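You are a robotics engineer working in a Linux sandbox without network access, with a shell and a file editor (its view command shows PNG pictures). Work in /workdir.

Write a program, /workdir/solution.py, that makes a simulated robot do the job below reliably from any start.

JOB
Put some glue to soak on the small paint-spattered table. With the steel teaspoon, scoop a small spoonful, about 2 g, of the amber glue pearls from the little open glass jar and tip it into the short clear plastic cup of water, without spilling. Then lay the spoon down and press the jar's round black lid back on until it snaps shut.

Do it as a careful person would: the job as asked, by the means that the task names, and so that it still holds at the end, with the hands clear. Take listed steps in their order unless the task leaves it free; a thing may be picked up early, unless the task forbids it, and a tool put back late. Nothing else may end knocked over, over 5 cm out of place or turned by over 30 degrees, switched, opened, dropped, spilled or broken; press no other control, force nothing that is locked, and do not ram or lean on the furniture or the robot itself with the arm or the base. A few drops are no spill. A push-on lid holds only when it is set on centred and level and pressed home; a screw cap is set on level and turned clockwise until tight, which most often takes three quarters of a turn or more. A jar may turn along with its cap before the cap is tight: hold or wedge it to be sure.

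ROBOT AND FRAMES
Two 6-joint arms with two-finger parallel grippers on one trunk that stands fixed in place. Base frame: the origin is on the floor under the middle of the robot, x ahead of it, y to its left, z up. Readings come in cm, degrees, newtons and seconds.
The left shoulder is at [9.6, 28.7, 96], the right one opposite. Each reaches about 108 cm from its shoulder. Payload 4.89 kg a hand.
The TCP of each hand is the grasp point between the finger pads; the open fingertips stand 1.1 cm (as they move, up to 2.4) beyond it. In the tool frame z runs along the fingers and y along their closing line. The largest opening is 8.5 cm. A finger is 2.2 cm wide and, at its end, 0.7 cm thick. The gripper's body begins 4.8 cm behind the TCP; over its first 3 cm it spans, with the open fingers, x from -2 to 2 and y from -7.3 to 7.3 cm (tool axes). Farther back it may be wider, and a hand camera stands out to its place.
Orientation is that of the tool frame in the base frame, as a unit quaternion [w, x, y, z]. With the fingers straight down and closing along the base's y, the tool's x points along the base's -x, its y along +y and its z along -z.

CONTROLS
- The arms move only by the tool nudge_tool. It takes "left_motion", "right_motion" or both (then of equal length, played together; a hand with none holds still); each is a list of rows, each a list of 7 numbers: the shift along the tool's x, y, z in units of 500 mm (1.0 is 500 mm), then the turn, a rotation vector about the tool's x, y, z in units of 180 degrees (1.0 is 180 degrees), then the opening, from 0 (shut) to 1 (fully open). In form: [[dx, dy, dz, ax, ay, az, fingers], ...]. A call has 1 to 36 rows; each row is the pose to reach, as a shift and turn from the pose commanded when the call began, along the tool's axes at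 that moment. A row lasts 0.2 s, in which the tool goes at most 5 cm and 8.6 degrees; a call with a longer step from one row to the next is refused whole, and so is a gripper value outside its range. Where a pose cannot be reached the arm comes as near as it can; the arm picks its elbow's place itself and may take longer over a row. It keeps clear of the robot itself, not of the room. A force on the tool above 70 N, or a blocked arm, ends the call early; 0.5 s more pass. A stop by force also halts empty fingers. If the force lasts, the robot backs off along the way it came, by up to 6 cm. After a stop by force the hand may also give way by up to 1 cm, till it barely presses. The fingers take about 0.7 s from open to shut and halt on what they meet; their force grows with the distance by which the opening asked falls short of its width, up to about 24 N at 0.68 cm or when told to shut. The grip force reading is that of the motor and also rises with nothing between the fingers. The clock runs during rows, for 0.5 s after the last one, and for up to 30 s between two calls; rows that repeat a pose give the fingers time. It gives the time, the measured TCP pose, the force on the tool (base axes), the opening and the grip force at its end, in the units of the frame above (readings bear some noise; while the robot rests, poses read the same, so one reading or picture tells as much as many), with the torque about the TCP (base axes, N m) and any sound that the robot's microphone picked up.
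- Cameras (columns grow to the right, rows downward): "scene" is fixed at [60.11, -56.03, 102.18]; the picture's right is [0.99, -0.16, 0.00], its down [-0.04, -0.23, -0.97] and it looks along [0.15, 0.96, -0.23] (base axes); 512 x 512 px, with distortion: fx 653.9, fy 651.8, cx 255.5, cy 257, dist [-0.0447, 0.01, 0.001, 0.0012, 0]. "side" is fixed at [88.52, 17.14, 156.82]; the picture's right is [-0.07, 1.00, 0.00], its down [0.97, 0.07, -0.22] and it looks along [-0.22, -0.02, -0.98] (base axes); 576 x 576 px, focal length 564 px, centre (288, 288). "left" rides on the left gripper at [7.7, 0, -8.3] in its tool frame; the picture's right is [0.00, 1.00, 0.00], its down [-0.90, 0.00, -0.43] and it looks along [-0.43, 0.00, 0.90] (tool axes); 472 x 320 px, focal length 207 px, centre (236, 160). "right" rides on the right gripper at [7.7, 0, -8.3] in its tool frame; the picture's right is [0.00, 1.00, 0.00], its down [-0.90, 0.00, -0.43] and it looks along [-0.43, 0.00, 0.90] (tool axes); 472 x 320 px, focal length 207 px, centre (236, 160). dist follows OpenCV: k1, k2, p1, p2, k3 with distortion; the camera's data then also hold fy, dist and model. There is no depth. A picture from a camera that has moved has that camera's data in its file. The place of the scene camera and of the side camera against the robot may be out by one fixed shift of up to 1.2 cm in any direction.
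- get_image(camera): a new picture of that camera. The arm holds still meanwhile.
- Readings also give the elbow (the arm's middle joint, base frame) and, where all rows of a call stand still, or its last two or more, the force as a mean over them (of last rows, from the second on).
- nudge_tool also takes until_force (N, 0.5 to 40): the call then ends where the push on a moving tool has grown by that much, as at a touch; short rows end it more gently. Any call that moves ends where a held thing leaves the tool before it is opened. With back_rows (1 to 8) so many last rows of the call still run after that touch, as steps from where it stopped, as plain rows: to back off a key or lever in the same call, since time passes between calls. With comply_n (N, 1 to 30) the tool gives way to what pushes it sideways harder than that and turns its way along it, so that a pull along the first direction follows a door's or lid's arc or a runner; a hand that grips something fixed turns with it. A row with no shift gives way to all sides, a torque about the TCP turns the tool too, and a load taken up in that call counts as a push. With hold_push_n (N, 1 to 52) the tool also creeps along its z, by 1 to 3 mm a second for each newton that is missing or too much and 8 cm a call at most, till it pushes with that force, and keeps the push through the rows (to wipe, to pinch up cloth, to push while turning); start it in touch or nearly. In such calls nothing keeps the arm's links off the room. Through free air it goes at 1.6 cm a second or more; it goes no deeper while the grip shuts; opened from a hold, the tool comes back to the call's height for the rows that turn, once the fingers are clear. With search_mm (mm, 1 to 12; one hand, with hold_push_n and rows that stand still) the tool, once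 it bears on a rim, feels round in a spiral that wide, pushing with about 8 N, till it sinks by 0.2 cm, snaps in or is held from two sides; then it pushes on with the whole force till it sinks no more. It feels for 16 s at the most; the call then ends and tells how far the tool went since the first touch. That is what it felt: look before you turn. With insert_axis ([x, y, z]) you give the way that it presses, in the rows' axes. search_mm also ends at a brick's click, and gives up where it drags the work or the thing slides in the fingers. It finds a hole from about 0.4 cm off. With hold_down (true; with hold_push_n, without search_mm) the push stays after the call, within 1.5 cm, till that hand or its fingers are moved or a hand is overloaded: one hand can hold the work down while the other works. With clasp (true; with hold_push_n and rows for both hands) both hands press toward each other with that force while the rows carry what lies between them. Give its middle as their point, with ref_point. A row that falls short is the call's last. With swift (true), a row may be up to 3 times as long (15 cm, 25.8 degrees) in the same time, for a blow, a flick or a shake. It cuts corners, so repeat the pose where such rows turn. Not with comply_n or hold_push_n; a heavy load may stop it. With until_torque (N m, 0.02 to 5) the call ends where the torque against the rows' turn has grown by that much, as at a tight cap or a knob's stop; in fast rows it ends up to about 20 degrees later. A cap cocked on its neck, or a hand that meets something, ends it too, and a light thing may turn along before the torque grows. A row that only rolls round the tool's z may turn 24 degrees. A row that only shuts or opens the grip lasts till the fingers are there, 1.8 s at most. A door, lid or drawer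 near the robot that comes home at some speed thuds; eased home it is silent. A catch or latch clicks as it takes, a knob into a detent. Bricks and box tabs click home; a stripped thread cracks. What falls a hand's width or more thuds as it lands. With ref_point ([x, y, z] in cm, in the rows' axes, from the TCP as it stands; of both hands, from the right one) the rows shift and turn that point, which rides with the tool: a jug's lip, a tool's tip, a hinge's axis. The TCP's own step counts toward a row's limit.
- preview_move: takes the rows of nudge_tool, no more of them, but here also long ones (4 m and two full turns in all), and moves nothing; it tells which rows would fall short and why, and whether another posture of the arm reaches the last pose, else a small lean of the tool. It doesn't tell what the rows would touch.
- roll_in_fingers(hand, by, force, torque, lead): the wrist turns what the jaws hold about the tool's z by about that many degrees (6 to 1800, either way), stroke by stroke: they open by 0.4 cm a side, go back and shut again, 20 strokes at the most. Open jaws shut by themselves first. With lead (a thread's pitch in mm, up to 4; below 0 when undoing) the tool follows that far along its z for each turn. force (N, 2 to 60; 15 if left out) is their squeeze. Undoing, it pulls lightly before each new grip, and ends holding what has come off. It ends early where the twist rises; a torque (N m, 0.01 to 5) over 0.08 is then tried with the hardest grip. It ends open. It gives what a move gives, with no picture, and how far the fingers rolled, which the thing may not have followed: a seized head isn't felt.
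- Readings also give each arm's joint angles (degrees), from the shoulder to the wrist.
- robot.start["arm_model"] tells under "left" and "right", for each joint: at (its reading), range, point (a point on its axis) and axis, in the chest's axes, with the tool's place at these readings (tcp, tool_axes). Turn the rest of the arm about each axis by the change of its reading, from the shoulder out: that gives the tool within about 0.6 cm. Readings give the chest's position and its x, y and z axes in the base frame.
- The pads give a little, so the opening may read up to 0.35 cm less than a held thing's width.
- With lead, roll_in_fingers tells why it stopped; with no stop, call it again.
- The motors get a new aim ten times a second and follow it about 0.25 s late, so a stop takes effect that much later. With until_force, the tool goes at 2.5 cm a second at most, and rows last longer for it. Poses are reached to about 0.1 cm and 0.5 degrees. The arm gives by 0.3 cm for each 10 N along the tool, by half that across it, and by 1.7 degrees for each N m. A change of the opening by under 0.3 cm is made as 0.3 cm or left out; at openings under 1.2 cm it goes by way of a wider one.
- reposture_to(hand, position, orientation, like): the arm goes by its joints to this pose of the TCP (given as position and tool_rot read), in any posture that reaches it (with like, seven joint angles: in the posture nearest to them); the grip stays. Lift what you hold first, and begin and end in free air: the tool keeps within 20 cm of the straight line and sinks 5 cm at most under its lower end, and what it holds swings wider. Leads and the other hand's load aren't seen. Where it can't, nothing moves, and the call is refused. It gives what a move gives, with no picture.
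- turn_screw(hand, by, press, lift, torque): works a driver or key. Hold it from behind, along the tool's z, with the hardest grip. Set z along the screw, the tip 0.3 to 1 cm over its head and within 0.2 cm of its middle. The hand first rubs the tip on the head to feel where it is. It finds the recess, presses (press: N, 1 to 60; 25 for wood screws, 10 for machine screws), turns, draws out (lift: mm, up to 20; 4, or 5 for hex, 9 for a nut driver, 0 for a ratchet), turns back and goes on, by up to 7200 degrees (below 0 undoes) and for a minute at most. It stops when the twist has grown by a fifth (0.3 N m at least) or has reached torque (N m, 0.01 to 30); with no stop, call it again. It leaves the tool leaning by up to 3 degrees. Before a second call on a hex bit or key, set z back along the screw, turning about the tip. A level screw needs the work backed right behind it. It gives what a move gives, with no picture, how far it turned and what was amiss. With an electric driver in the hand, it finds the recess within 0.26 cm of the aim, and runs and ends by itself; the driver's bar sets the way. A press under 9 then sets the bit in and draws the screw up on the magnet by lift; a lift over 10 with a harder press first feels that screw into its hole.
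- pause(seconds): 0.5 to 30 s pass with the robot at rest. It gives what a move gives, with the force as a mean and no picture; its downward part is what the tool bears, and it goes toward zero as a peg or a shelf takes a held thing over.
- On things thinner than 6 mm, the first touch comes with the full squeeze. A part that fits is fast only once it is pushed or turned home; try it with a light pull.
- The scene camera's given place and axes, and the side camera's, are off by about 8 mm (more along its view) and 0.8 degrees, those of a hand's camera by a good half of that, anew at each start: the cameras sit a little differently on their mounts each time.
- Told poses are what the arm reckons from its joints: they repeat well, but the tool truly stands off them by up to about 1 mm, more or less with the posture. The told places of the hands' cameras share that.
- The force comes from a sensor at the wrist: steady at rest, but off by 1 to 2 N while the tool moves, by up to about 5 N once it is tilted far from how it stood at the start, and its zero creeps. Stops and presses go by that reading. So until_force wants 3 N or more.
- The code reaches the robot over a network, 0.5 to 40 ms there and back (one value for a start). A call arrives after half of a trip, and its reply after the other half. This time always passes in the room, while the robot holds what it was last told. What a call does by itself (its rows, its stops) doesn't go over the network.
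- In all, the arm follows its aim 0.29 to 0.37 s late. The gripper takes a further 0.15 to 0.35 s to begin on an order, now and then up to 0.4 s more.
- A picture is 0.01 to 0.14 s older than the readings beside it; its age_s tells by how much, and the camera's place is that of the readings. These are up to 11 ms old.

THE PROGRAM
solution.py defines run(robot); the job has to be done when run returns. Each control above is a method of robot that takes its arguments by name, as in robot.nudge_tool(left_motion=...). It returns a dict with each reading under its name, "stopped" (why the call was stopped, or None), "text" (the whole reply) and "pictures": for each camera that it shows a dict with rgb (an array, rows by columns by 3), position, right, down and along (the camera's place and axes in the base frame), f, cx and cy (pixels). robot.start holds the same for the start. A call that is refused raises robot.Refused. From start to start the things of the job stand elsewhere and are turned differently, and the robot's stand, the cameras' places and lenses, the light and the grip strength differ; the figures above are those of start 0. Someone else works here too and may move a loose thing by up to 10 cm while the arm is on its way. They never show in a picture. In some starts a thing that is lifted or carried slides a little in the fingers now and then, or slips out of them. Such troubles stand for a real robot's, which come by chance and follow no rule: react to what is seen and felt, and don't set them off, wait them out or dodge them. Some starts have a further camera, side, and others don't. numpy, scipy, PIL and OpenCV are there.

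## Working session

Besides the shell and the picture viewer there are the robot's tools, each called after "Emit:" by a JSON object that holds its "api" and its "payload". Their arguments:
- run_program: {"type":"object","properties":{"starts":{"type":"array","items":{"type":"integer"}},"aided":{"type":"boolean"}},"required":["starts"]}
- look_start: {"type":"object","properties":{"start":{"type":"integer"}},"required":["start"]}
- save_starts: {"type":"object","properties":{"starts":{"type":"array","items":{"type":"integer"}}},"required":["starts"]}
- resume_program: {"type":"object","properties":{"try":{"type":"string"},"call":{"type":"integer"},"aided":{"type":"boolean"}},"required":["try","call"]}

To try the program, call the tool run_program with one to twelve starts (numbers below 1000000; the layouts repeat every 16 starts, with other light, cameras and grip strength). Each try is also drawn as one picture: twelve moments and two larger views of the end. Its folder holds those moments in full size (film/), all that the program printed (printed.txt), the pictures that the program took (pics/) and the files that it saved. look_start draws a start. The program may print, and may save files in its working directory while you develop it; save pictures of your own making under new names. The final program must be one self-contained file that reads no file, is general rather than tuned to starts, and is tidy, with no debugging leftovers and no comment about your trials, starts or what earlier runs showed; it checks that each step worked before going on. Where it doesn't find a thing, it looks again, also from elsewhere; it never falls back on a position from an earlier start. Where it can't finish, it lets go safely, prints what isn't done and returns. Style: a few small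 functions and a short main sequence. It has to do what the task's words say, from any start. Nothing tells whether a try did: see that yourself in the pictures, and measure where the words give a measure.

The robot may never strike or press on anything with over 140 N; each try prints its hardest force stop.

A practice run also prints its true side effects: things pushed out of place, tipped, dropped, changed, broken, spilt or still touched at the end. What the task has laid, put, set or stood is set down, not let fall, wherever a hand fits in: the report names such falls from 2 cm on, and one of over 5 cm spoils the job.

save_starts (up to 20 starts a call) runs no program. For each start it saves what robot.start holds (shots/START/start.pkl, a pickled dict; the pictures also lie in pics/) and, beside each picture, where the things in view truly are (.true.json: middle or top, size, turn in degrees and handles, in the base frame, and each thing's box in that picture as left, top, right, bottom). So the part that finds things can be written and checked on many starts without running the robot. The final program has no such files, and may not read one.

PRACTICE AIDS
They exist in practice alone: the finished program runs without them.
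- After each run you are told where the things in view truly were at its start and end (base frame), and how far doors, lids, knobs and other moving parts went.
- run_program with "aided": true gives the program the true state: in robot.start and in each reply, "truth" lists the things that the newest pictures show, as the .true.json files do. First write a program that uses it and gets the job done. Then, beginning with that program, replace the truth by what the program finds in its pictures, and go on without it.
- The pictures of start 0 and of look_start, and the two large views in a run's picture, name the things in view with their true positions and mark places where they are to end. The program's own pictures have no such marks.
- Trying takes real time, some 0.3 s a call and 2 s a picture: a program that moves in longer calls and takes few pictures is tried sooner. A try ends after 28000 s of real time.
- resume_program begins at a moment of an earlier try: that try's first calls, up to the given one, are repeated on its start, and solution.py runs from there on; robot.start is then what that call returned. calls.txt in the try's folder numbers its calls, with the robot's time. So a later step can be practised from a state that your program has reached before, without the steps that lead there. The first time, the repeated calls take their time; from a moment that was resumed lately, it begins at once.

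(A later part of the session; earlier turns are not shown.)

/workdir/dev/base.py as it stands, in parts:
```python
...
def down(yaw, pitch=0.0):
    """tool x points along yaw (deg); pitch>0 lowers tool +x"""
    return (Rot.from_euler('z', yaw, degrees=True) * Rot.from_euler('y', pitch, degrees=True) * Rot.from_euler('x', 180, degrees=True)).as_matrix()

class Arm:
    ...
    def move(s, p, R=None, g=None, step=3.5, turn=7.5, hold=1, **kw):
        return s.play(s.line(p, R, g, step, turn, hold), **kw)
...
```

View /workdir/v.png

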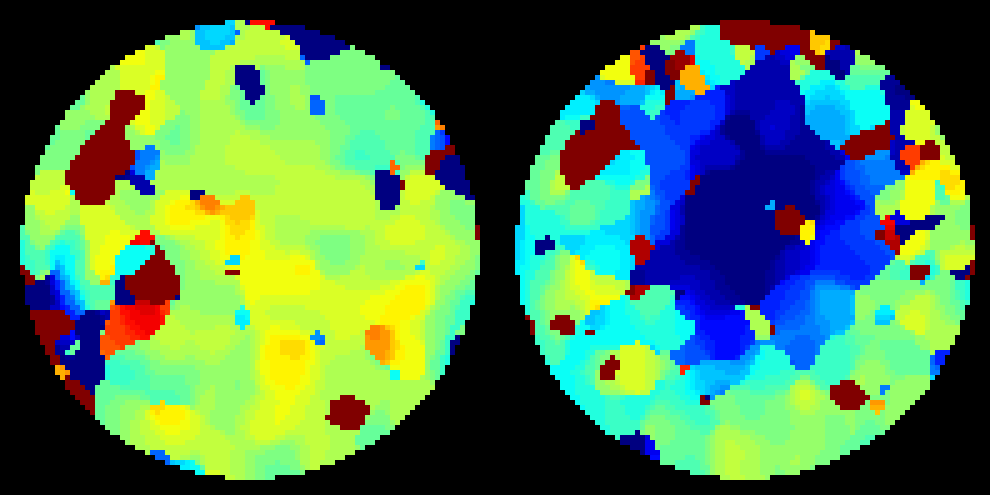

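```bash
cd /workdir; cat runs/006_start0/calls.txt | tr '\n' ';' | cut -c1-500; cat > dev/exp6.py <<'E'

def run(robot):
    a = Arm(robot, 'left'); a.grip = 0.75
    T = {}
    def shot(name, cam='left'):
        r = robot.get_image(camera=cam)
        for t in r['truth']:
            if t['name'] in ('glue pearls lid', 'glue pearls jar'): T[t['name'][-3:]] = t
        print(name, a.p, a.width, a.force, a.r['time'], a.r['text'].split('chest axes')[1].split('\n')[1:], [(t['centre'], t['tilt']) for t in T.values()])
    for i in range(4):
        a.move([77.7, 21, 76], down(180)); print(a.p)
    for i in range(3):
        a.move(a.p, a.R); print(a.p)
    shot('start')
    for dx, dy in ((0, 0), (0.15, 0), (0, 0.3), (-0.3, 0.0), (0.3, -0.3)):
        off = np.array(T['jar']['centre']) - T['lid']['centre'] + [dx, dy, 0]
        p = a.p + off
        a.move([p[0], p[1], 73.2], down(180)); shot('above %s %s' % (dx, dy))
        a.move([p[0], p[1], 70], down(180), step=0.2, until_force=3); shot('  set')
        a.move(a.p, hold=6, hold_push_n=9, search_mm=5); shot('  search')
        a.move([a.p[0], a.p[1], 76], down(180), step=0.7); shot('  up')
    off = np.array(T['jar']['centre']) - T['lid']['centre']
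    p = a.p + off
    a.move([p[0], p[1], 73.2], down(180))
    a.move(a.p, hold=6, hold_push_n=40, search_mm=5); shot('  search')
E
cat dev/base.py dev/exp6.py > solution.py
```

```text
1 2.9 s nudge_tool;2 4.6 s nudge_tool;3 4.6 s get_image;4 6.0 s nudge_tool;5 6.0 s get_image;6 8.4 s nudge_tool;7 8.4 s get_image;8 9.5 s nudge_tool;9 11.9 s nudge_tool;10 12.0 s get_image;11 13.8 s nudge_tool;12 13.8 s get_image;13 16.3 s nudge_tool;14 16.3 s get_image;15 17.6 s nudge_tool;16 17.6 s get_image;17 19.5 s nudge_tool;18 19.5 s get_image;19 21.8 s nudge_tool;20 21.8 s get_image;21 23.2 s nudge_tool;22 23.2 s get_image;23 24.9 s nudge_tool;24 27.8 s nudge_tool;25 27.8 s get_image;26 
```

Emit:
{"api": "resume_program", "payload": {"try": "runs/006_start0", "call": 14, "aided": true}}

```text
start 0: the program ran to its end; ended at 117 s after 51 calls; force stops 0; side effects: glue jar is still touched; glue jar/cap is still touched; picture: runs/009_start0/film.png
truly, at the start (base frame, cm): teaspoon middle [87.2, 32.5, 67.1], turned 25.0 degrees; glue pearls jar middle [77.7, 21.0, 68.5], turned -48.0 degrees; plastic water cup middle [78.0, 11.0, 69.9], turned -90.0 degrees; square-headed lily slat middle [60.6, 65.9, 98.2], turned 0.0 degrees; coppered lily slat middle [52.5, 65.9, 97.9], turned 0.0 degrees; pale lily slat middle [69.1, 65.9, 98.1], turned 0.0 degrees; water lily slat middle [44.5, 65.9, 97.9], turned 0.0 degrees; paint rag middle [78.3, 45.6, 67.9], its own corners [[70.0, 44.1, 65.7], [83.7, 41.1, 66.4], [86.0, 46.0, 66.4], [73.0, 49.4, 66.1]], 36% lying open; grape slat middle [77.9, 65.9, 98.0], turned 0.0 degrees; laurel slat middle [36.8, 65.8, 97.6], turned 0.0 degrees; rinsing mug middle [86.0, 52.4, 69.6], turned 135.0 degrees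; plastic palette middle [89.3, 37.0, 66.2], turned -90.0 degrees; silvered olive slat middle [29.0, 65.8, 97.5], turned 0.0 degrees
truly, at the end (base frame, cm): teaspoon middle [87.2, 32.5, 67.1], turned 25.0 degrees; glue pearls jar middle [78.0, 21.0, 68.5], turned -39.0 degrees; plastic water cup middle [78.0, 10.6, 69.9], turned -90.0 degrees; glue pearls lid middle [78.0, 21.0, 70.8], turned -89.0 degrees; plastic palette middle [89.3, 37.0, 66.2], turned -90.0 degrees; fine brush middle [100.9, 17.7, 66.2], turned 94.0 degrees; paint rag middle [78.3, 45.6, 67.9], its own corners [[70.0, 44.1, 65.7], [83.7, 41.1, 66.4], [86.0, 46.0, 66.4], [73.0, 49.4, 66.1]], 36% lying open; fine brush middle [102.8, 15.4, 66.4], turned 87.0 degrees; fine brush middle [104.3, 14.9, 66.3], turned 87.0 degrees; fine brush middle [105.5, 13.2, 66.3], turned 87.0 degrees; chrome maulstick middle [98.0, -1.2, 59.1], turned -90.0 degrees; violet paint pot middle [109.6, 19.7, 70.6], turned -91.0 degrees; rinsing mug middle [86.0, 52.4, 69.6], turned 135.0 degrees; green earth paint pot middle [109.6, 25.6, 70.6], turned -88.0 degrees; violet pot lid middle [109.6, 19.7, 73.6], turned -91.0 degrees; green earth pot lid middle [109.6, 25.6, 73.6], turned -88.0 degrees
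 [-0.2  0.2 -0.2] 68.7 [] [([77.8, 21.1, 68.5], 0), ([77.8, 21.1, 74.6], 1)]
above 0 0.3 [77.77 21.54 73.16] 7.25 [-0.5  0.3  0.6] 69.8 [] [([77.8, 21.1, 68.5], 0), ([77.8, 21.4, 72.1], 0)]
  set [77.81 21.51 72.65] 7.25 [0.2 0.  0.7] 71.3 ["stopped in row 5 (left hand): the force on the tool changed by as much as was asked; the commanded pose now lies on the row's line, as far along as the tool got"] [([77.8, 21.1, 68.5], 0), ([77.8, 21.4, 71.6], 0)]
  search [77.69 21.24 71.95] 7.25 [-0.6 -0.1  1.6] 77.0 ['stopped in row 7 (left hand): it sank and bears again, or is held from two sides; the commanded pose is now the measured one'] [([77.7, 21.1, 68.5], 0), ([77.7, 21.2, 70.9], 0)]
  up [77.72 21.25 75.98] 7.25 [-0.4  0.6 -0.4] 79.0 [] [([77.7, 21.1, 68.5], 0), ([77.8, 21.1, 74.9], 1)]
above -0.3 0.0 [77.33 21.29 73.17] 7.25 [ 0.  -0.3  0.2] 80.1 [] [([77.7, 21.1, 68.5], 0), ([77.3, 21.2, 72.1], 0)]
  set [77.36 21.24 72.63] 7.25 [-0.3 -0.3  0.9] 81.8 ["stopped in row 6 (left hand): the force on the tool changed by as much as was asked; the commanded pose now lies on the row's line, as far along as the tool got"] [([77.7, 21.1, 68.5], 0), ([77.4, 21.1, 71.6], 0)]
  search [77.74 21.4  71.86] 7.25 [-0.2  0.6  1. ] 91.1 ['stopped in row 7 (left hand): it sank and bears again, or is held from two sides; the commanded pose is now the measured one'] [([77.8, 21.3, 68.5], 0), ([77.8, 21.3, 70.9], 0)]
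  up [77.78 21.38 75.93] 7.25 [ 0.3 -0.3 -0.2] 93.2 [] [([77.8, 21.3, 68.5], 0), ([77.8, 21.3, 75.0], 1)]
above 0.3 -0.3 [78.07 21.1  73.24] 7.25 [-0.6  0.6  0.2] 94.3 [] [([77.8, 21.3, 68.5], 0), ([78.1, 21.0, 72.3], 1)]
  set [78.08 21.1  72.54] 7.25 [-0.5 -0.1  0.7] 96.1 ["stopped in row 6 (left hand): the force on the tool changed by as much as was asked; the commanded pose now lies on the row's line, as far along as the tool got"] [([77.8, 21.3, 68.5], 0), ([78.1, 21.0, 71.6], 1)]
  search [78.17 21.09 71.75] 7.28 [0.2 0.2 2. ] 108.3 ['stopped in row 7 (left hand): it sank and bears again, or is held from two sides; the commanded pose is now the measured one'] [([78.1, 21.0, 68.5], 0), ([78.2, 21.0, 71.0], 2)]
  up [78.19 21.04 75.94] 7.28 [0.  0.  0.1] 110.6 [] [([78.1, 21.0, 68.5], 0), ([78.2, 20.9, 75.2], 3)]
  search [78.03 21.13 67.96] 7.28 [-2.6  1.5  3.8] 117.0 ['heard: snap', 'stopped in row 7 (left hand): it sank and bears again, or is held from two sides; the commanded pose is now the measured one'] [([78.0, 21.0, 68.5], 0), ([78.0, 21.0, 70.8], 0)]
```

```bash
cd /workdir; d=$(ls -d runs/* | tail -1); cat $d/printed.txt
```

```text
[77.83 21.04 75.99]
[77.63 21.   75.99]
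[77.71 20.97 75.97]
[77.74 20.96 76.07]
[77.75 20.96 76.07]
[77.75 20.96 76.07]
[77.75 20.96 76.07]
start [77.75 20.96 76.07] 7.25 [ 0.3  0.2 -0.6] 23.7 [] [([77.7, 21.0, 68.5], 0), ([77.7, 20.9, 75.0], 0)]
above 0 0 [77.66 21.09 73.16] 7.25 [0.  0.4 0.5] 24.8 [] [([77.7, 21.0, 68.5], 0), ([77.7, 21.0, 72.0], 0)]
  set [77.74 21.08 71.99] 7.25 [0.  0.2 0.3] 27.0 ["stopped in row 8 (left hand): the force on the tool changed by as much as was asked; the commanded pose now lies on the row's line, as far along as the tool got"] [([77.7, 21.0, 68.5], 0), ([77.7, 21.0, 70.9], 0)]
  search [78.26 20.79 71.99] 7.25 [0.9 4.  8.1] 44.2 [] [([78.2, 20.7, 68.5], 0), ([78.3, 20.7, 70.9], 0)]
  up [78.1  20.68 75.59] 7.25 [-0.3  0.3 -0.4] 46.3 [] [([78.1, 20.6, 68.5], 0), ([78.1, 20.6, 74.5], 1)]
above 0.15 0 [78.26 20.7  73.22] 7.25 [-0.3  0.1  0.4] 47.4 [] [([78.1, 20.6, 68.5], 0), ([78.3, 20.6, 72.1], 0)]
  set [78.25 20.71 72.66] 7.25 [0.5 0.5 0.1] 49.0 ["stopped in row 5 (left hand): the force on the tool changed by as much as was asked; the commanded pose now lies on the row's line, as far along as the tool got"] [([78.1, 20.6, 68.5], 0), ([78.2, 20.6, 71.5], 1)]
  search [77.78 21.13 71.96] 7.25 [-3.  -2.5  8.8] 66.6 [] [([77.8, 21.0, 68.5], 0), ([77.8, 21.0, 70.9], 0)]
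  up [77.81 21.22 75.65] 7.25 [-0.2  0.2 -0.2] 68.7 [] [([77.8, 21.1, 68.5], 0), ([77.8, 21.1, 74.6], 1)]
above 0 0.3 [77.77 21.54 73.16] 7.25 [-0.5  0.3  0.6] 69.8 [] [([77.8, 21.1, 68.5], 0), ([77.8, 21.4, 72.1], 0)]
  set [77.81 21.51 72.65] 7.25 [0.2 0.  0.7] 71.3 ["stopped in row 5 (left hand): the force on the tool changed by as much as was asked; the commanded pose now lies on the row's line, as far along as the tool got"] [([77.8, 21.1, 68.5], 0), ([77.8, 21.4, 71.6], 0)]
  search [77.69 21.24 71.95] 7.25 [-0.6 -0.1  1.6] 77.0 ['stopped in row 7 (left hand): it sank and bears again, or is held from two sides; the commanded pose is now the measured one'] [([77.7, 21.1, 68.5], 0), ([77.7, 21.2, 70.9], 0)]
  up [77.72 21.25 75.98] 7.25 [-0.4  0.6 -0.4] 79.0 [] [([77.7, 21.1, 68.5], 0), ([77.8, 21.1, 74.9], 1)]
above -0.3 0.0 [77.33 21.29 73.17] 7.25 [ 0.  -0.3  0.2] 80.1 [] [([77.7, 21.1, 68.5], 0), ([77.3, 21.2, 72.1], 0)]
  set [77.36 21.24 72.63] 7.25 [-0.3 -0.3  0.9] 81.8 ["stopped in row 6 (left hand): the force on the tool changed by as much as was asked; the commanded pose now lies on the row's line, as far along as the tool got"] [([77.7, 21.1, 68.5], 0), ([77.4, 21.1, 71.6], 0)]
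  search [77.74 21.4  71.86] 7.25 [-0.2  0.6  1. ] 91.1 ['stopped in row 7 (left hand): it sank and bears again, or is held from two sides; the commanded pose is now the measured one'] [([77.8, 21.3, 68.5], 0), ([77.8, 21.3, 70.9], 0)]
  up [77.78 21.38 75.93] 7.25 [ 0.3 -0.3 -0.2] 93.2 [] [([77.8, 21.3, 68.5], 0), ([77.8, 21.3, 75.0], 1)]
above 0.3 -0.3 [78.07 21.1  73.24] 7.25 [-0.6  0.6  0.2] 94.3 [] [([77.8, 21.3, 68.5], 0), ([78.1, 21.0, 72.3], 1)]
  set [78.08 21.1  72.54] 7.25 [-0.5 -0.1  0.7] 96.1 ["stopped in row 6 (left hand): the force on the tool changed by as much as was asked; the commanded pose now lies on the row's line, as far along as the tool got"] [([77.8, 21.3, 68.5], 0), ([78.1, 21.0, 71.6], 1)]
  search [78.17 21.09 71.75] 7.28 [0.2 0.2 2. ] 108.3 ['stopped in row 7 (left hand): it sank and bears again, or is held from two sides; the commanded pose is now the measured one'] [([78.1, 21.0, 68.5], 0), ([78.2, 21.0, 71.0], 2)]
  up [78.19 21.04 75.94] 7.28 [0.  0.  0.1] 110.6 [] [([78.1, 21.0, 68.5], 0), ([78.2, 20.9, 75.2], 3)]
  search [78.03 21.13 67.96] 7.28 [-2.6  1.5  3.8] 117.0 ['heard: snap', 'stopped in row 7 (left hand): it sank and bears again, or is held from two sides; the commanded pose is now the measured one'] [([78.0, 21.0, 68.5], 0), ([78.0, 21.0, 70.8], 0)]
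```

```bash
cd /workdir; cat > dev/exp7.py <<'E'

def run(robot):
    a = Arm(robot, 'left'); b = Arm(robot, 'right')
    T = {t['name']: t for t in robot.start['truth']}
    shots = []
    def shot(name, cam='left'):
        r = robot.get_image(camera=cam)
        for t in r['truth']: T[t['name']] = t
        if a.r['stopped']: print(name, a.r['stopped'])
        shots.append((name, r['pictures'][cam], a.p, a.R, a.width, {k: T[k] for k in T if k in ('teaspoon', 'glue pearls jar', 'glue pearls lid', 'plastic water cup', 'plastic palette')}))
    b.move([48, -15, 108])
    for p, yaw, pitch in (((72, 27, 92), 180, 0), ((80, 34, 88), 250, 0), ((84, 30, 88), 180, 0), ((80, 22, 88), 110, 0), ((70, 24, 88), 180, 20), ((76, 26, 86), 180, -15)):
        a.move(p, down(yaw, pitch)); shot('survey')
    for name, z, offs in (('teaspoon', 78, ((0, 4), (0, -4), (-3, 0))), ('glue pearls jar', 78, ((6, 0), (3, 5), (3, -5), (-1, 0))), ('glue pearls lid', 77, ((0, 3), (0, -3)))):
        c = T[name]['centre']
        for o in offs:
            a.move([c[0] + o[0], c[1] + o[1], z], down(180, 10 if name == 'teaspoon' else 0)); shot(name)
    pickle.dump(shots, open('shots.pkl', 'wb'))
E
cat dev/base.py dev/exp7.py > solution.py
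```

```text
(no output)
```

Emit:
{"api": "run_program", "payload": {"starts": [17,18,19,20,21,22,23,27], "aided": true}}

```text
start 17: the program ran to its end; ended at 32 s after 31 calls; force stops 0; side effects: none; picture: runs/010_start17/film.png
truly, at the start (base frame, cm): teaspoon middle [82.7, 31.0, 67.1], turned -176.0 degrees; glue pearls jar middle [75.0, 22.0, 68.5], turned -90.0 degrees; plastic water cup middle [76.4, 12.1, 69.9], turned -113.0 degrees; square-headed lily slat middle [55.6, 65.9, 98.2], turned 0.0 degrees; coppered lily slat middle [47.5, 65.9, 97.9], turned 0.0 degrees; pale lily slat middle [64.1, 65.9, 98.1], turned 0.0 degrees; water lily slat middle [39.5, 65.9, 97.9], turned 0.0 degrees; grape slat middle [72.9, 65.9, 98.0], turned 0.0 degrees; laurel slat middle [31.8, 65.8, 97.6], turned 0.0 degrees; paint rag middle [73.3, 45.6, 67.9], its own corners [[65.0, 44.1, 65.7], [78.7, 41.1, 66.4], [81.0, 46.0, 66.4], [68.0, 49.4, 66.1]], 36% lying open; silvered olive slat middle [24.0, 65.8, 97.5], turned 0.0 degrees; rinsing mug middle [81.0, 52.4, 69.6], turned 135.0 degrees; plastic palette middle [84.3, 37.0, 66.2], turned -90.0 degrees; olive slat middle [16.3, 65.8, 97.5], turned 0.0 degrees
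truly, at the end (base frame, cm): teaspoon middle [82.7, 31.0, 67.1], turned -176.0 degrees; glue pearls jar middle [75.0, 22.0, 68.5], turned -90.0 degrees; plastic water cup middle [76.4, 12.1, 69.9], turned -113.0 degrees; glue pearls lid middle [88.0, 19.0, 66.6], turned -90.0 degrees; fine brush middle [95.9, 17.7, 66.2], turned 94.0 degrees; fine brush middle [97.8, 15.4, 66.4], turned 87.0 degrees; fine brush middle [99.3, 14.9, 66.3], turned 87.0 degrees; fine brush middle [100.5, 13.2, 66.3], turned 87.0 degrees; red ochre pot lid middle [104.6, 13.7, 73.6], turned -89.0 degrees; violet pot lid middle [104.6, 19.7, 73.6], turned -91.0 degrees; fine brush middle [105.6, 13.4, 74.2], turned 95.0 degrees; red ochre paint pot middle [104.6, 13.7, 70.6], turned -89.0 degrees; violet paint pot middle [104.6, 19.7, 70.6], turned -91.0 degrees; fine brush middle [106.4, 17.2, 74.2], turned 95.0 degrees; dark green pot lid middle [104.6, 7.8, 73.6], turned -92.0 degrees; green earth pot lid middle [104.6, 25.6, 73.6], turned -88.0 degrees

start 18: the program ran to its end; ended at 33 s after 31 calls; force stops 0; side effects: none; picture: runs/010_start18/film.png
truly, at the start (base frame, cm): teaspoon middle [76.3, 35.3, 67.1], turned 160.0 degrees; glue pearls jar middle [67.3, 21.2, 68.5], turned -92.0 degrees; plastic water cup middle [68.0, 11.0, 69.9], turned -90.0 degrees; coppered lily slat middle [42.5, 65.9, 97.9], turned 0.0 degrees; square-headed lily slat middle [50.6, 65.9, 98.2], turned 0.0 degrees; water lily slat middle [34.5, 65.9, 97.9], turned 0.0 degrees; pale lily slat middle [59.1, 65.9, 98.1], turned 0.0 degrees; laurel slat middle [26.8, 65.8, 97.6], turned 0.0 degrees; grape slat middle [67.9, 65.9, 98.0], turned 0.0 degrees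; paint rag middle [68.3, 45.6, 67.9], its own corners [[60.0, 44.1, 65.7], [73.7, 41.1, 66.4], [76.0, 46.0, 66.4], [63.0, 49.4, 66.1]], 36% lying open; silvered olive slat middle [19.0, 65.8, 97.5], turned 0.0 degrees; rinsing mug middle [76.0, 52.4, 69.6], turned 135.0 degrees; hook chain middle [16.9, 62.2, 68.5], turned to 0.0 degrees (shut -70.0, open 70.0); olive slat middle [11.3, 65.8, 97.5], turned 0.0 degrees; bead string middle [14.8, 61.9, 65.7]; dark green pot lid middle [99.6, 7.8, 73.6], turned -92.0 degrees
truly, at the end (base frame, cm): teaspoon middle [76.3, 35.3, 67.1], turned 160.0 degrees; glue pearls jar middle [67.3, 21.2, 68.5], turned -92.0 degrees; plastic water cup middle [68.0, 11.0, 69.9], turned -90.0 degrees; glue pearls lid middle [83.0, 19.0, 66.6], turned -90.0 degrees; fine brush middle [90.9, 17.7, 66.2], turned 94.0 degrees; fine brush middle [92.8, 15.4, 66.4], turned 87.0 degrees; fine brush middle [94.3, 14.9, 66.3], turned 87.0 degrees; fine brush middle [95.5, 13.2, 66.3], turned 87.0 degrees; red ochre pot lid middle [99.6, 13.7, 73.6], turned -89.0 degrees; violet pot lid middle [99.6, 19.7, 73.6], turned -91.0 degrees; fine brush middle [100.6, 13.4, 74.2], turned 95.0 degrees; red ochre paint pot middle [99.6, 13.7, 70.6], turned -89.0 degrees; violet paint pot middle [99.6, 19.7, 70.6], turned -91.0 degrees; fine brush middle [101.4, 17.2, 74.2], turned 95.0 degrees; dark green pot lid middle [99.6, 7.8, 73.6], turned -92.0 degrees; green earth pot lid middle [99.6, 25.6, 73.6], turned -88.0 degrees
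truly, parts that move: hook chain turns from -70 (shut) to 70 (open) degrees: 0 at the start, 0 to 0 on the way, 0 at the end

start 19: the program ran to its end; ended at 32 s after 31 calls; force stops 0; side effects: none; picture: runs/010_start19/film.png
truly, at the start (base frame, cm): teaspoon middle [82.9, 35.5, 67.1], turned -161.0 degrees; glue pearls jar middle [67.5, 20.9, 68.5], turned -59.0 degrees; plastic water cup middle [68.0, 11.0, 69.9], turned -90.0 degrees; pale lily slat middle [59.1, 65.9, 98.1], turned 0.0 degrees; square-headed lily slat middle [50.6, 65.9, 98.2], turned 0.0 degrees; coppered lily slat middle [42.5, 65.9, 97.9], turned 0.0 degrees; grape slat middle [67.9, 65.9, 98.0], turned 0.0 degrees; water lily slat middle [34.5, 65.9, 97.9], turned 0.0 degrees; paint rag middle [68.3, 45.6, 67.9], its own corners [[60.0, 44.1, 65.7], [73.7, 41.1, 66.4], [76.0, 46.0, 66.4], [63.0, 49.4, 66.1]], 36% lying open; rinsing mug middle [76.0, 52.4, 69.6], turned 135.0 degrees; laurel slat middle [26.8, 65.8, 97.6], turned 0.0 degrees; silvered olive slat middle [19.0, 65.8, 97.5], turned 0.0 degrees; plastic palette middle [79.3, 37.0, 66.2], turned -90.0 degrees; chrome maulstick middle [88.0, -1.2, 59.1], turned -90.0 degrees; dark green pot lid middle [99.6, 7.8, 73.6], turned -92.0 degrees; glue pearls lid middle [83.0, 19.0, 66.6], turned -90.0 degrees
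truly, at the end (base frame, cm): teaspoon middle [82.9, 35.5, 67.1], turned -161.0 degrees; glue pearls jar middle [67.5, 20.9, 68.5], turned -59.0 degrees; plastic water cup middle [68.0, 11.0, 69.9], turned -90.0 degrees; glue pearls lid middle [83.0, 19.0, 66.6], turned -90.0 degrees; fine brush middle [90.9, 17.7, 66.2], turned 94.0 degrees; fine brush middle [92.8, 15.4, 66.4], turned 87.0 degrees; fine brush middle [94.3, 14.9, 66.3], turned 87.0 degrees; fine brush middle [95.5, 13.2, 66.3], turned 87.0 degrees; red ochre pot lid middle [99.6, 13.7, 73.6], turned -89.0 degrees; violet pot lid middle [99.6, 19.7, 73.6], turned -91.0 degrees; fine brush middle [100.6, 13.4, 74.2], turned 95.0 degrees; red ochre paint pot middle [99.6, 13.7, 70.6], turned -89.0 degrees; violet paint pot middle [99.6, 19.7, 70.6], turned -91.0 degrees; fine brush middle [101.4, 17.2, 74.2], turned 95.0 degrees; dark green pot lid middle [99.6, 7.8, 73.6], turned -92.0 degrees; green earth pot lid middle [99.6, 25.6, 73.6], turned -88.0 degrees

start 20: the program ran to its end; ended at 32 s after 31 calls; force stops 0; side effects: none; picture: runs/010_start20/film.png
truly, at the start (base frame, cm): teaspoon middle [78.8, 36.0, 67.0], turned 18.0 degrees; glue pearls jar middle [71.7, 22.8, 68.5], turned 72.0 degrees; plastic water cup middle [73.4, 12.7, 69.9], turned -173.0 degrees; coppered lily slat middle [47.4, 65.9, 97.9], turned 0.0 degrees; square-headed lily slat middle [55.6, 65.9, 98.2], turned 0.0 degrees; water lily slat middle [39.5, 65.9, 97.9], turned 0.0 degrees; pale lily slat middle [64.1, 65.9, 98.1], turned 0.0 degrees; laurel slat middle [31.8, 65.8, 97.6], turned 0.0 degrees; grape slat middle [72.9, 65.9, 98.0], turned 0.0 degrees; silvered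 olive slat middle [24.0, 65.8, 97.5], turned 0.0 degrees; paint rag middle [73.3, 45.6, 67.9], its own corners [[65.0, 44.1, 65.7], [78.7, 41.1, 66.4], [81.0, 46.0, 66.4], [68.0, 49.4, 66.1]], 36% lying open; olive slat middle [16.2, 65.8, 97.5], turned 0.0 degrees; rinsing mug middle [81.0, 52.4, 69.6], turned 135.0 degrees
truly, at the end (base frame, cm): teaspoon middle [78.8, 36.0, 67.0], turned 18.0 degrees; glue pearls jar middle [71.7, 22.8, 68.5], turned 72.0 degrees; plastic water cup middle [73.4, 12.7, 69.9], turned -173.0 degrees; glue pearls lid middle [88.0, 19.0, 66.6], turned -90.0 degrees; fine brush middle [95.9, 17.7, 66.2], turned 94.0 degrees; fine brush middle [97.8, 15.4, 66.4], turned 87.0 degrees; fine brush middle [99.3, 14.9, 66.3], turned 87.0 degrees; fine brush middle [100.5, 13.2, 66.3], turned 87.0 degrees; red ochre pot lid middle [104.6, 13.7, 73.6], turned -89.0 degrees; violet pot lid middle [104.6, 19.7, 73.6], turned -91.0 degrees; fine brush middle [105.6, 13.4, 74.2], turned 95.0 degrees; red ochre paint pot middle [104.6, 13.7, 70.6], turned -89.0 degrees; violet paint pot middle [104.6, 19.7, 70.6], turned -91.0 degrees; fine brush middle [106.4, 17.2, 74.2], turned 95.0 degrees; dark green pot lid middle [104.6, 7.8, 73.6], turned -92.0 degrees; green earth pot lid middle [104.6, 25.6, 73.6], turned -88.0 degrees

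start 21: the program ran to its end; ended at 32 s after 31 calls; force stops 0; side effects: none; picture: runs/010_start21/film.png
truly, at the start (base frame, cm): teaspoon middle [88.0, 32.6, 67.1], turned 159.0 degrees; glue pearls jar middle [77.4, 21.5, 68.5], turned 31.0 degrees; plastic water cup middle [73.0, 11.0, 69.9], turned -90.0 degrees; coppered lily slat middle [47.5, 65.9, 97.9], turned 0.0 degrees; square-headed lily slat middle [55.6, 65.9, 98.2], turned 0.0 degrees; pale lily slat middle [64.1, 65.9, 98.1], turned 0.0 degrees; water lily slat middle [39.5, 65.9, 97.9], turned 0.0 degrees; laurel slat middle [31.8, 65.8, 97.6], turned 0.0 degrees; grape slat middle [72.9, 65.9, 98.0], turned 0.0 degrees; paint rag middle [73.3, 45.6, 67.9], its own corners [[65.0, 44.1, 65.7], [78.7, 41.1, 66.4], [81.0, 46.0, 66.4], [68.0, 49.4, 66.1]], 36% lying open; rinsing mug middle [81.0, 52.4, 69.6], turned 135.0 degrees
truly, at the end (base frame, cm): teaspoon middle [88.0, 32.6, 67.1], turned 159.0 degrees; glue pearls jar middle [77.4, 21.5, 68.5], turned 31.0 degrees; plastic water cup middle [73.0, 11.0, 69.9], turned -90.0 degrees; glue pearls lid middle [88.0, 19.0, 66.6], turned -90.0 degrees; fine brush middle [95.9, 17.7, 66.2], turned 94.0 degrees; fine brush middle [97.8, 15.4, 66.4], turned 87.0 degrees; fine brush middle [99.3, 14.9, 66.3], turned 87.0 degrees; fine brush middle [100.5, 13.2, 66.3], turned 87.0 degrees; red ochre pot lid middle [104.6, 13.7, 73.6], turned -89.0 degrees; violet pot lid middle [104.6, 19.7, 73.6], turned -91.0 degrees; fine brush middle [105.6, 13.4, 74.2], turned 95.0 degrees; red ochre paint pot middle [104.6, 13.7, 70.6], turned -89.0 degrees; violet paint pot middle [104.6, 19.7, 70.6], turned -91.0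 degrees; fine brush middle [106.4, 17.2, 74.2], turned 95.0 degrees; dark green pot lid middle [104.6, 7.8, 73.6], turned -92.0 degrees; green earth pot lid middle [104.6, 25.6, 73.6], turned -88.0 degrees

start 22: the program ran to its end; ended at 32 s after 31 calls; force stops 0; side effects: none; picture: runs/010_start22/film.png
truly, at the start (base frame, cm): teaspoon middle [75.6, 31.9, 67.1], turned 1.0 degrees; glue pearls jar middle [72.0, 21.3, 68.5], turned 1.0 degrees; plastic water cup middle [65.8, 10.2, 69.9], turned 55.0 degrees; paint rag middle [68.3, 45.6, 67.9], its own corners [[60.0, 44.1, 65.7], [73.7, 41.1, 66.4], [76.0, 46.0, 66.4], [63.0, 49.4, 66.1]], 36% lying open; square-headed lily slat middle [50.6, 65.9, 98.2], turned 0.0 degrees; coppered lily slat middle [42.4, 65.9, 97.9], turned 0.0 degrees; pale lily slat middle [59.1, 65.9, 98.1], turned 0.0 degrees; water lily slat middle [34.5, 65.9, 97.9], turned 0.0 degrees; grape slat middle [67.9, 65.9, 98.0], turned 0.0 degrees; rinsing mug middle [76.0, 52.4, 69.6], turned 135.0 degrees; laurel slat middle [26.8, 65.8, 97.6], turned 0.0 degrees; plastic palette middle [79.3, 37.0, 66.2], turned -90.0 degrees; glue pearls lid middle [83.0, 19.0, 66.6], turned -90.0 degrees
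truly, at the end (base frame, cm): teaspoon middle [75.6, 31.9, 67.1], turned 1.0 degrees; glue pearls jar middle [72.0, 21.3, 68.5], turned 1.0 degrees; plastic water cup middle [65.8, 10.2, 69.9], turned 55.0 degrees; glue pearls lid middle [83.0, 19.0, 66.6], turned -90.0 degrees; fine brush middle [90.9, 17.7, 66.2], turned 94.0 degrees; fine brush middle [92.8, 15.4, 66.4], turned 87.0 degrees; fine brush middle [94.3, 14.9, 66.3], turned 87.0 degrees; fine brush middle [95.5, 13.2, 66.3], turned 87.0 degrees; red ochre pot lid middle [99.6, 13.7, 73.6], turned -89.0 degrees; violet pot lid middle [99.6, 19.7, 73.6], turned -91.0 degrees; fine brush middle [100.6, 13.4, 74.2], turned 95.0 degrees; red ochre paint pot middle [99.6, 13.7, 70.6], turned -89.0 degrees; violet paint pot middle [99.6, 19.7, 70.6], turned -91.0 degrees; fine brush middle [101.4, 17.2, 74.2], turned 95.0 degrees; dark green pot lid middle [99.6, 7.8, 73.6], turned -92.0 degrees; green earth pot lid middle [99.6, 25.6, 73.6], turned -88.0 degrees

start 23: the program ran to its end; ended at 31 s after 31 calls; force stops 0; side effects: none; picture: runs/010_start23/film.png
truly, at the start (base frame, cm): teaspoon middle [83.9, 32.2, 67.1], turned 11.0 degrees; glue pearls jar middle [78.3, 21.8, 68.5], turned 117.0 degrees; plastic water cup middle [71.0, 10.8, 69.9], turned 34.0 degrees; square-headed lily slat middle [55.6, 65.9, 98.2], turned 0.0 degrees; pale lily slat middle [64.1, 65.9, 98.1], turned 0.0 degrees; coppered lily slat middle [47.4, 65.9, 97.9], turned 0.0 degrees; water lily slat middle [39.5, 65.9, 97.9], turned 0.0 degrees; grape slat middle [72.9, 65.9, 98.0], turned 0.0 degrees; laurel slat middle [31.8, 65.8, 97.6], turned 0.0 degrees; silvered olive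 slat middle [24.0, 65.8, 97.5], turned 0.0 degrees; paint rag middle [73.3, 45.6, 67.9], its own corners [[65.0, 44.1, 65.7], [78.7, 41.1, 66.4], [81.0, 46.0, 66.4], [68.0, 49.4, 66.1]], 36% lying open; rinsing mug middle [81.0, 52.4, 69.6], turned 135.0 degrees; olive slat middle [16.2, 65.8, 97.5], turned 0.0 degrees
truly, at the end (base frame, cm): teaspoon middle [83.9, 32.2, 67.1], turned 11.0 degrees; glue pearls jar middle [78.3, 21.8, 68.5], turned 117.0 degrees; plastic water cup middle [71.0, 10.8, 69.9], turned 34.0 degrees; glue pearls lid middle [88.0, 19.0, 66.6], turned -90.0 degrees; fine brush middle [95.9, 17.7, 66.2], turned 94.0 degrees; fine brush middle [97.8, 15.4, 66.4], turned 87.0 degrees; fine brush middle [99.3, 14.9, 66.3], turned 87.0 degrees; fine brush middle [100.5, 13.2, 66.3], turned 87.0 degrees; red ochre pot lid middle [104.6, 13.7, 73.6], turned -89.0 degrees; violet pot lid middle [104.6, 19.7, 73.6], turned -91.0 degrees; fine brush middle [105.6, 13.4, 74.2], turned 95.0 degrees; red ochre paint pot middle [104.6, 13.7, 70.6], turned -89.0 degrees; violet paint pot middle [104.6, 19.7, 70.6], turned -91.0 degrees; fine brush middle [106.4, 17.2, 74.2], turned 95.0 degrees; dark green pot lid middle [104.6, 7.8, 73.6], turned -92.0 degrees; green earth pot lid middle [104.6, 25.6, 73.6], turned -88.0 degrees

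start 27: the program ran to its end; ended at 36 s after 31 calls; force stops 0; side effects: none; picture: runs/010_start27/film.png
truly, at the start (base frame, cm): teaspoon middle [94.4, 38.7, 67.1], turned -13.0 degrees; glue pearls jar middle [90.0, 9.7, 68.5], turned 21.0 degrees; plastic water cup middle [76.1, 12.7, 69.9], turned 4.0 degrees; silvered olive slat middle [29.0, 65.8, 97.5], turned 0.0 degrees; olive slat middle [21.3, 65.8, 97.5], turned 0.0 degrees; laurel slat middle [36.8, 65.8, 97.6], turned 0.0 degrees; olive slat middle [13.7, 65.7, 97.0], turned 0.0 degrees; water lily slat middle [44.5, 65.9, 97.9], turned 0.0 degrees; chalice slat middle [6.3, 65.7, 97.2], turned 0.0 degrees; coppered lily slat middle [52.5, 65.9, 97.9], turned 0.0 degrees; square-headed lily slat middle [60.6, 65.9, 98.2], turned 0.0 degrees; cord tassel middle [24.8, 61.9, 57.0], turned -90.0 degrees; pale lily slat middle [69.1, 65.9, 98.1], turned 0.0 degrees
truly, at the end (base frame, cm): teaspoon middle [94.4, 38.7, 67.1], turned -13.0 degrees; glue pearls jar middle [90.0, 9.7, 68.5], turned 21.0 degrees; plastic water cup middle [76.1, 12.7, 69.9], turned 4.0 degrees; glue pearls lid middle [93.0, 19.0, 66.6], turned -90.0 degrees; fine brush middle [100.9, 17.7, 66.2], turned 94.0 degrees; fine brush middle [102.8, 15.4, 66.4], turned 87.0 degrees; fine brush middle [104.3, 14.9, 66.3], turned 87.0 degrees; fine brush middle [105.5, 13.2, 66.3], turned 87.0 degrees; red ochre pot lid middle [109.6, 13.7, 73.6], turned -89.0 degrees; violet pot lid middle [109.6, 19.7, 73.6], turned -91.0 degrees; fine brush middle [110.6, 13.4, 74.2], turned 95.0 degrees; red ochre paint pot middle [109.6, 13.7, 70.6], turned -89.0 degrees; violet paint pot middle [109.6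, 19.7, 70.6], turned -91.0 degrees; fine brush middle [111.4, 17.2, 74.2], turned 95.0 degrees; dark green pot lid middle [109.6, 7.8, 73.6], turned -92.0 degrees; green earth pot lid middle [109.6, 25.6, 73.6], turned -88.0 degrees
```

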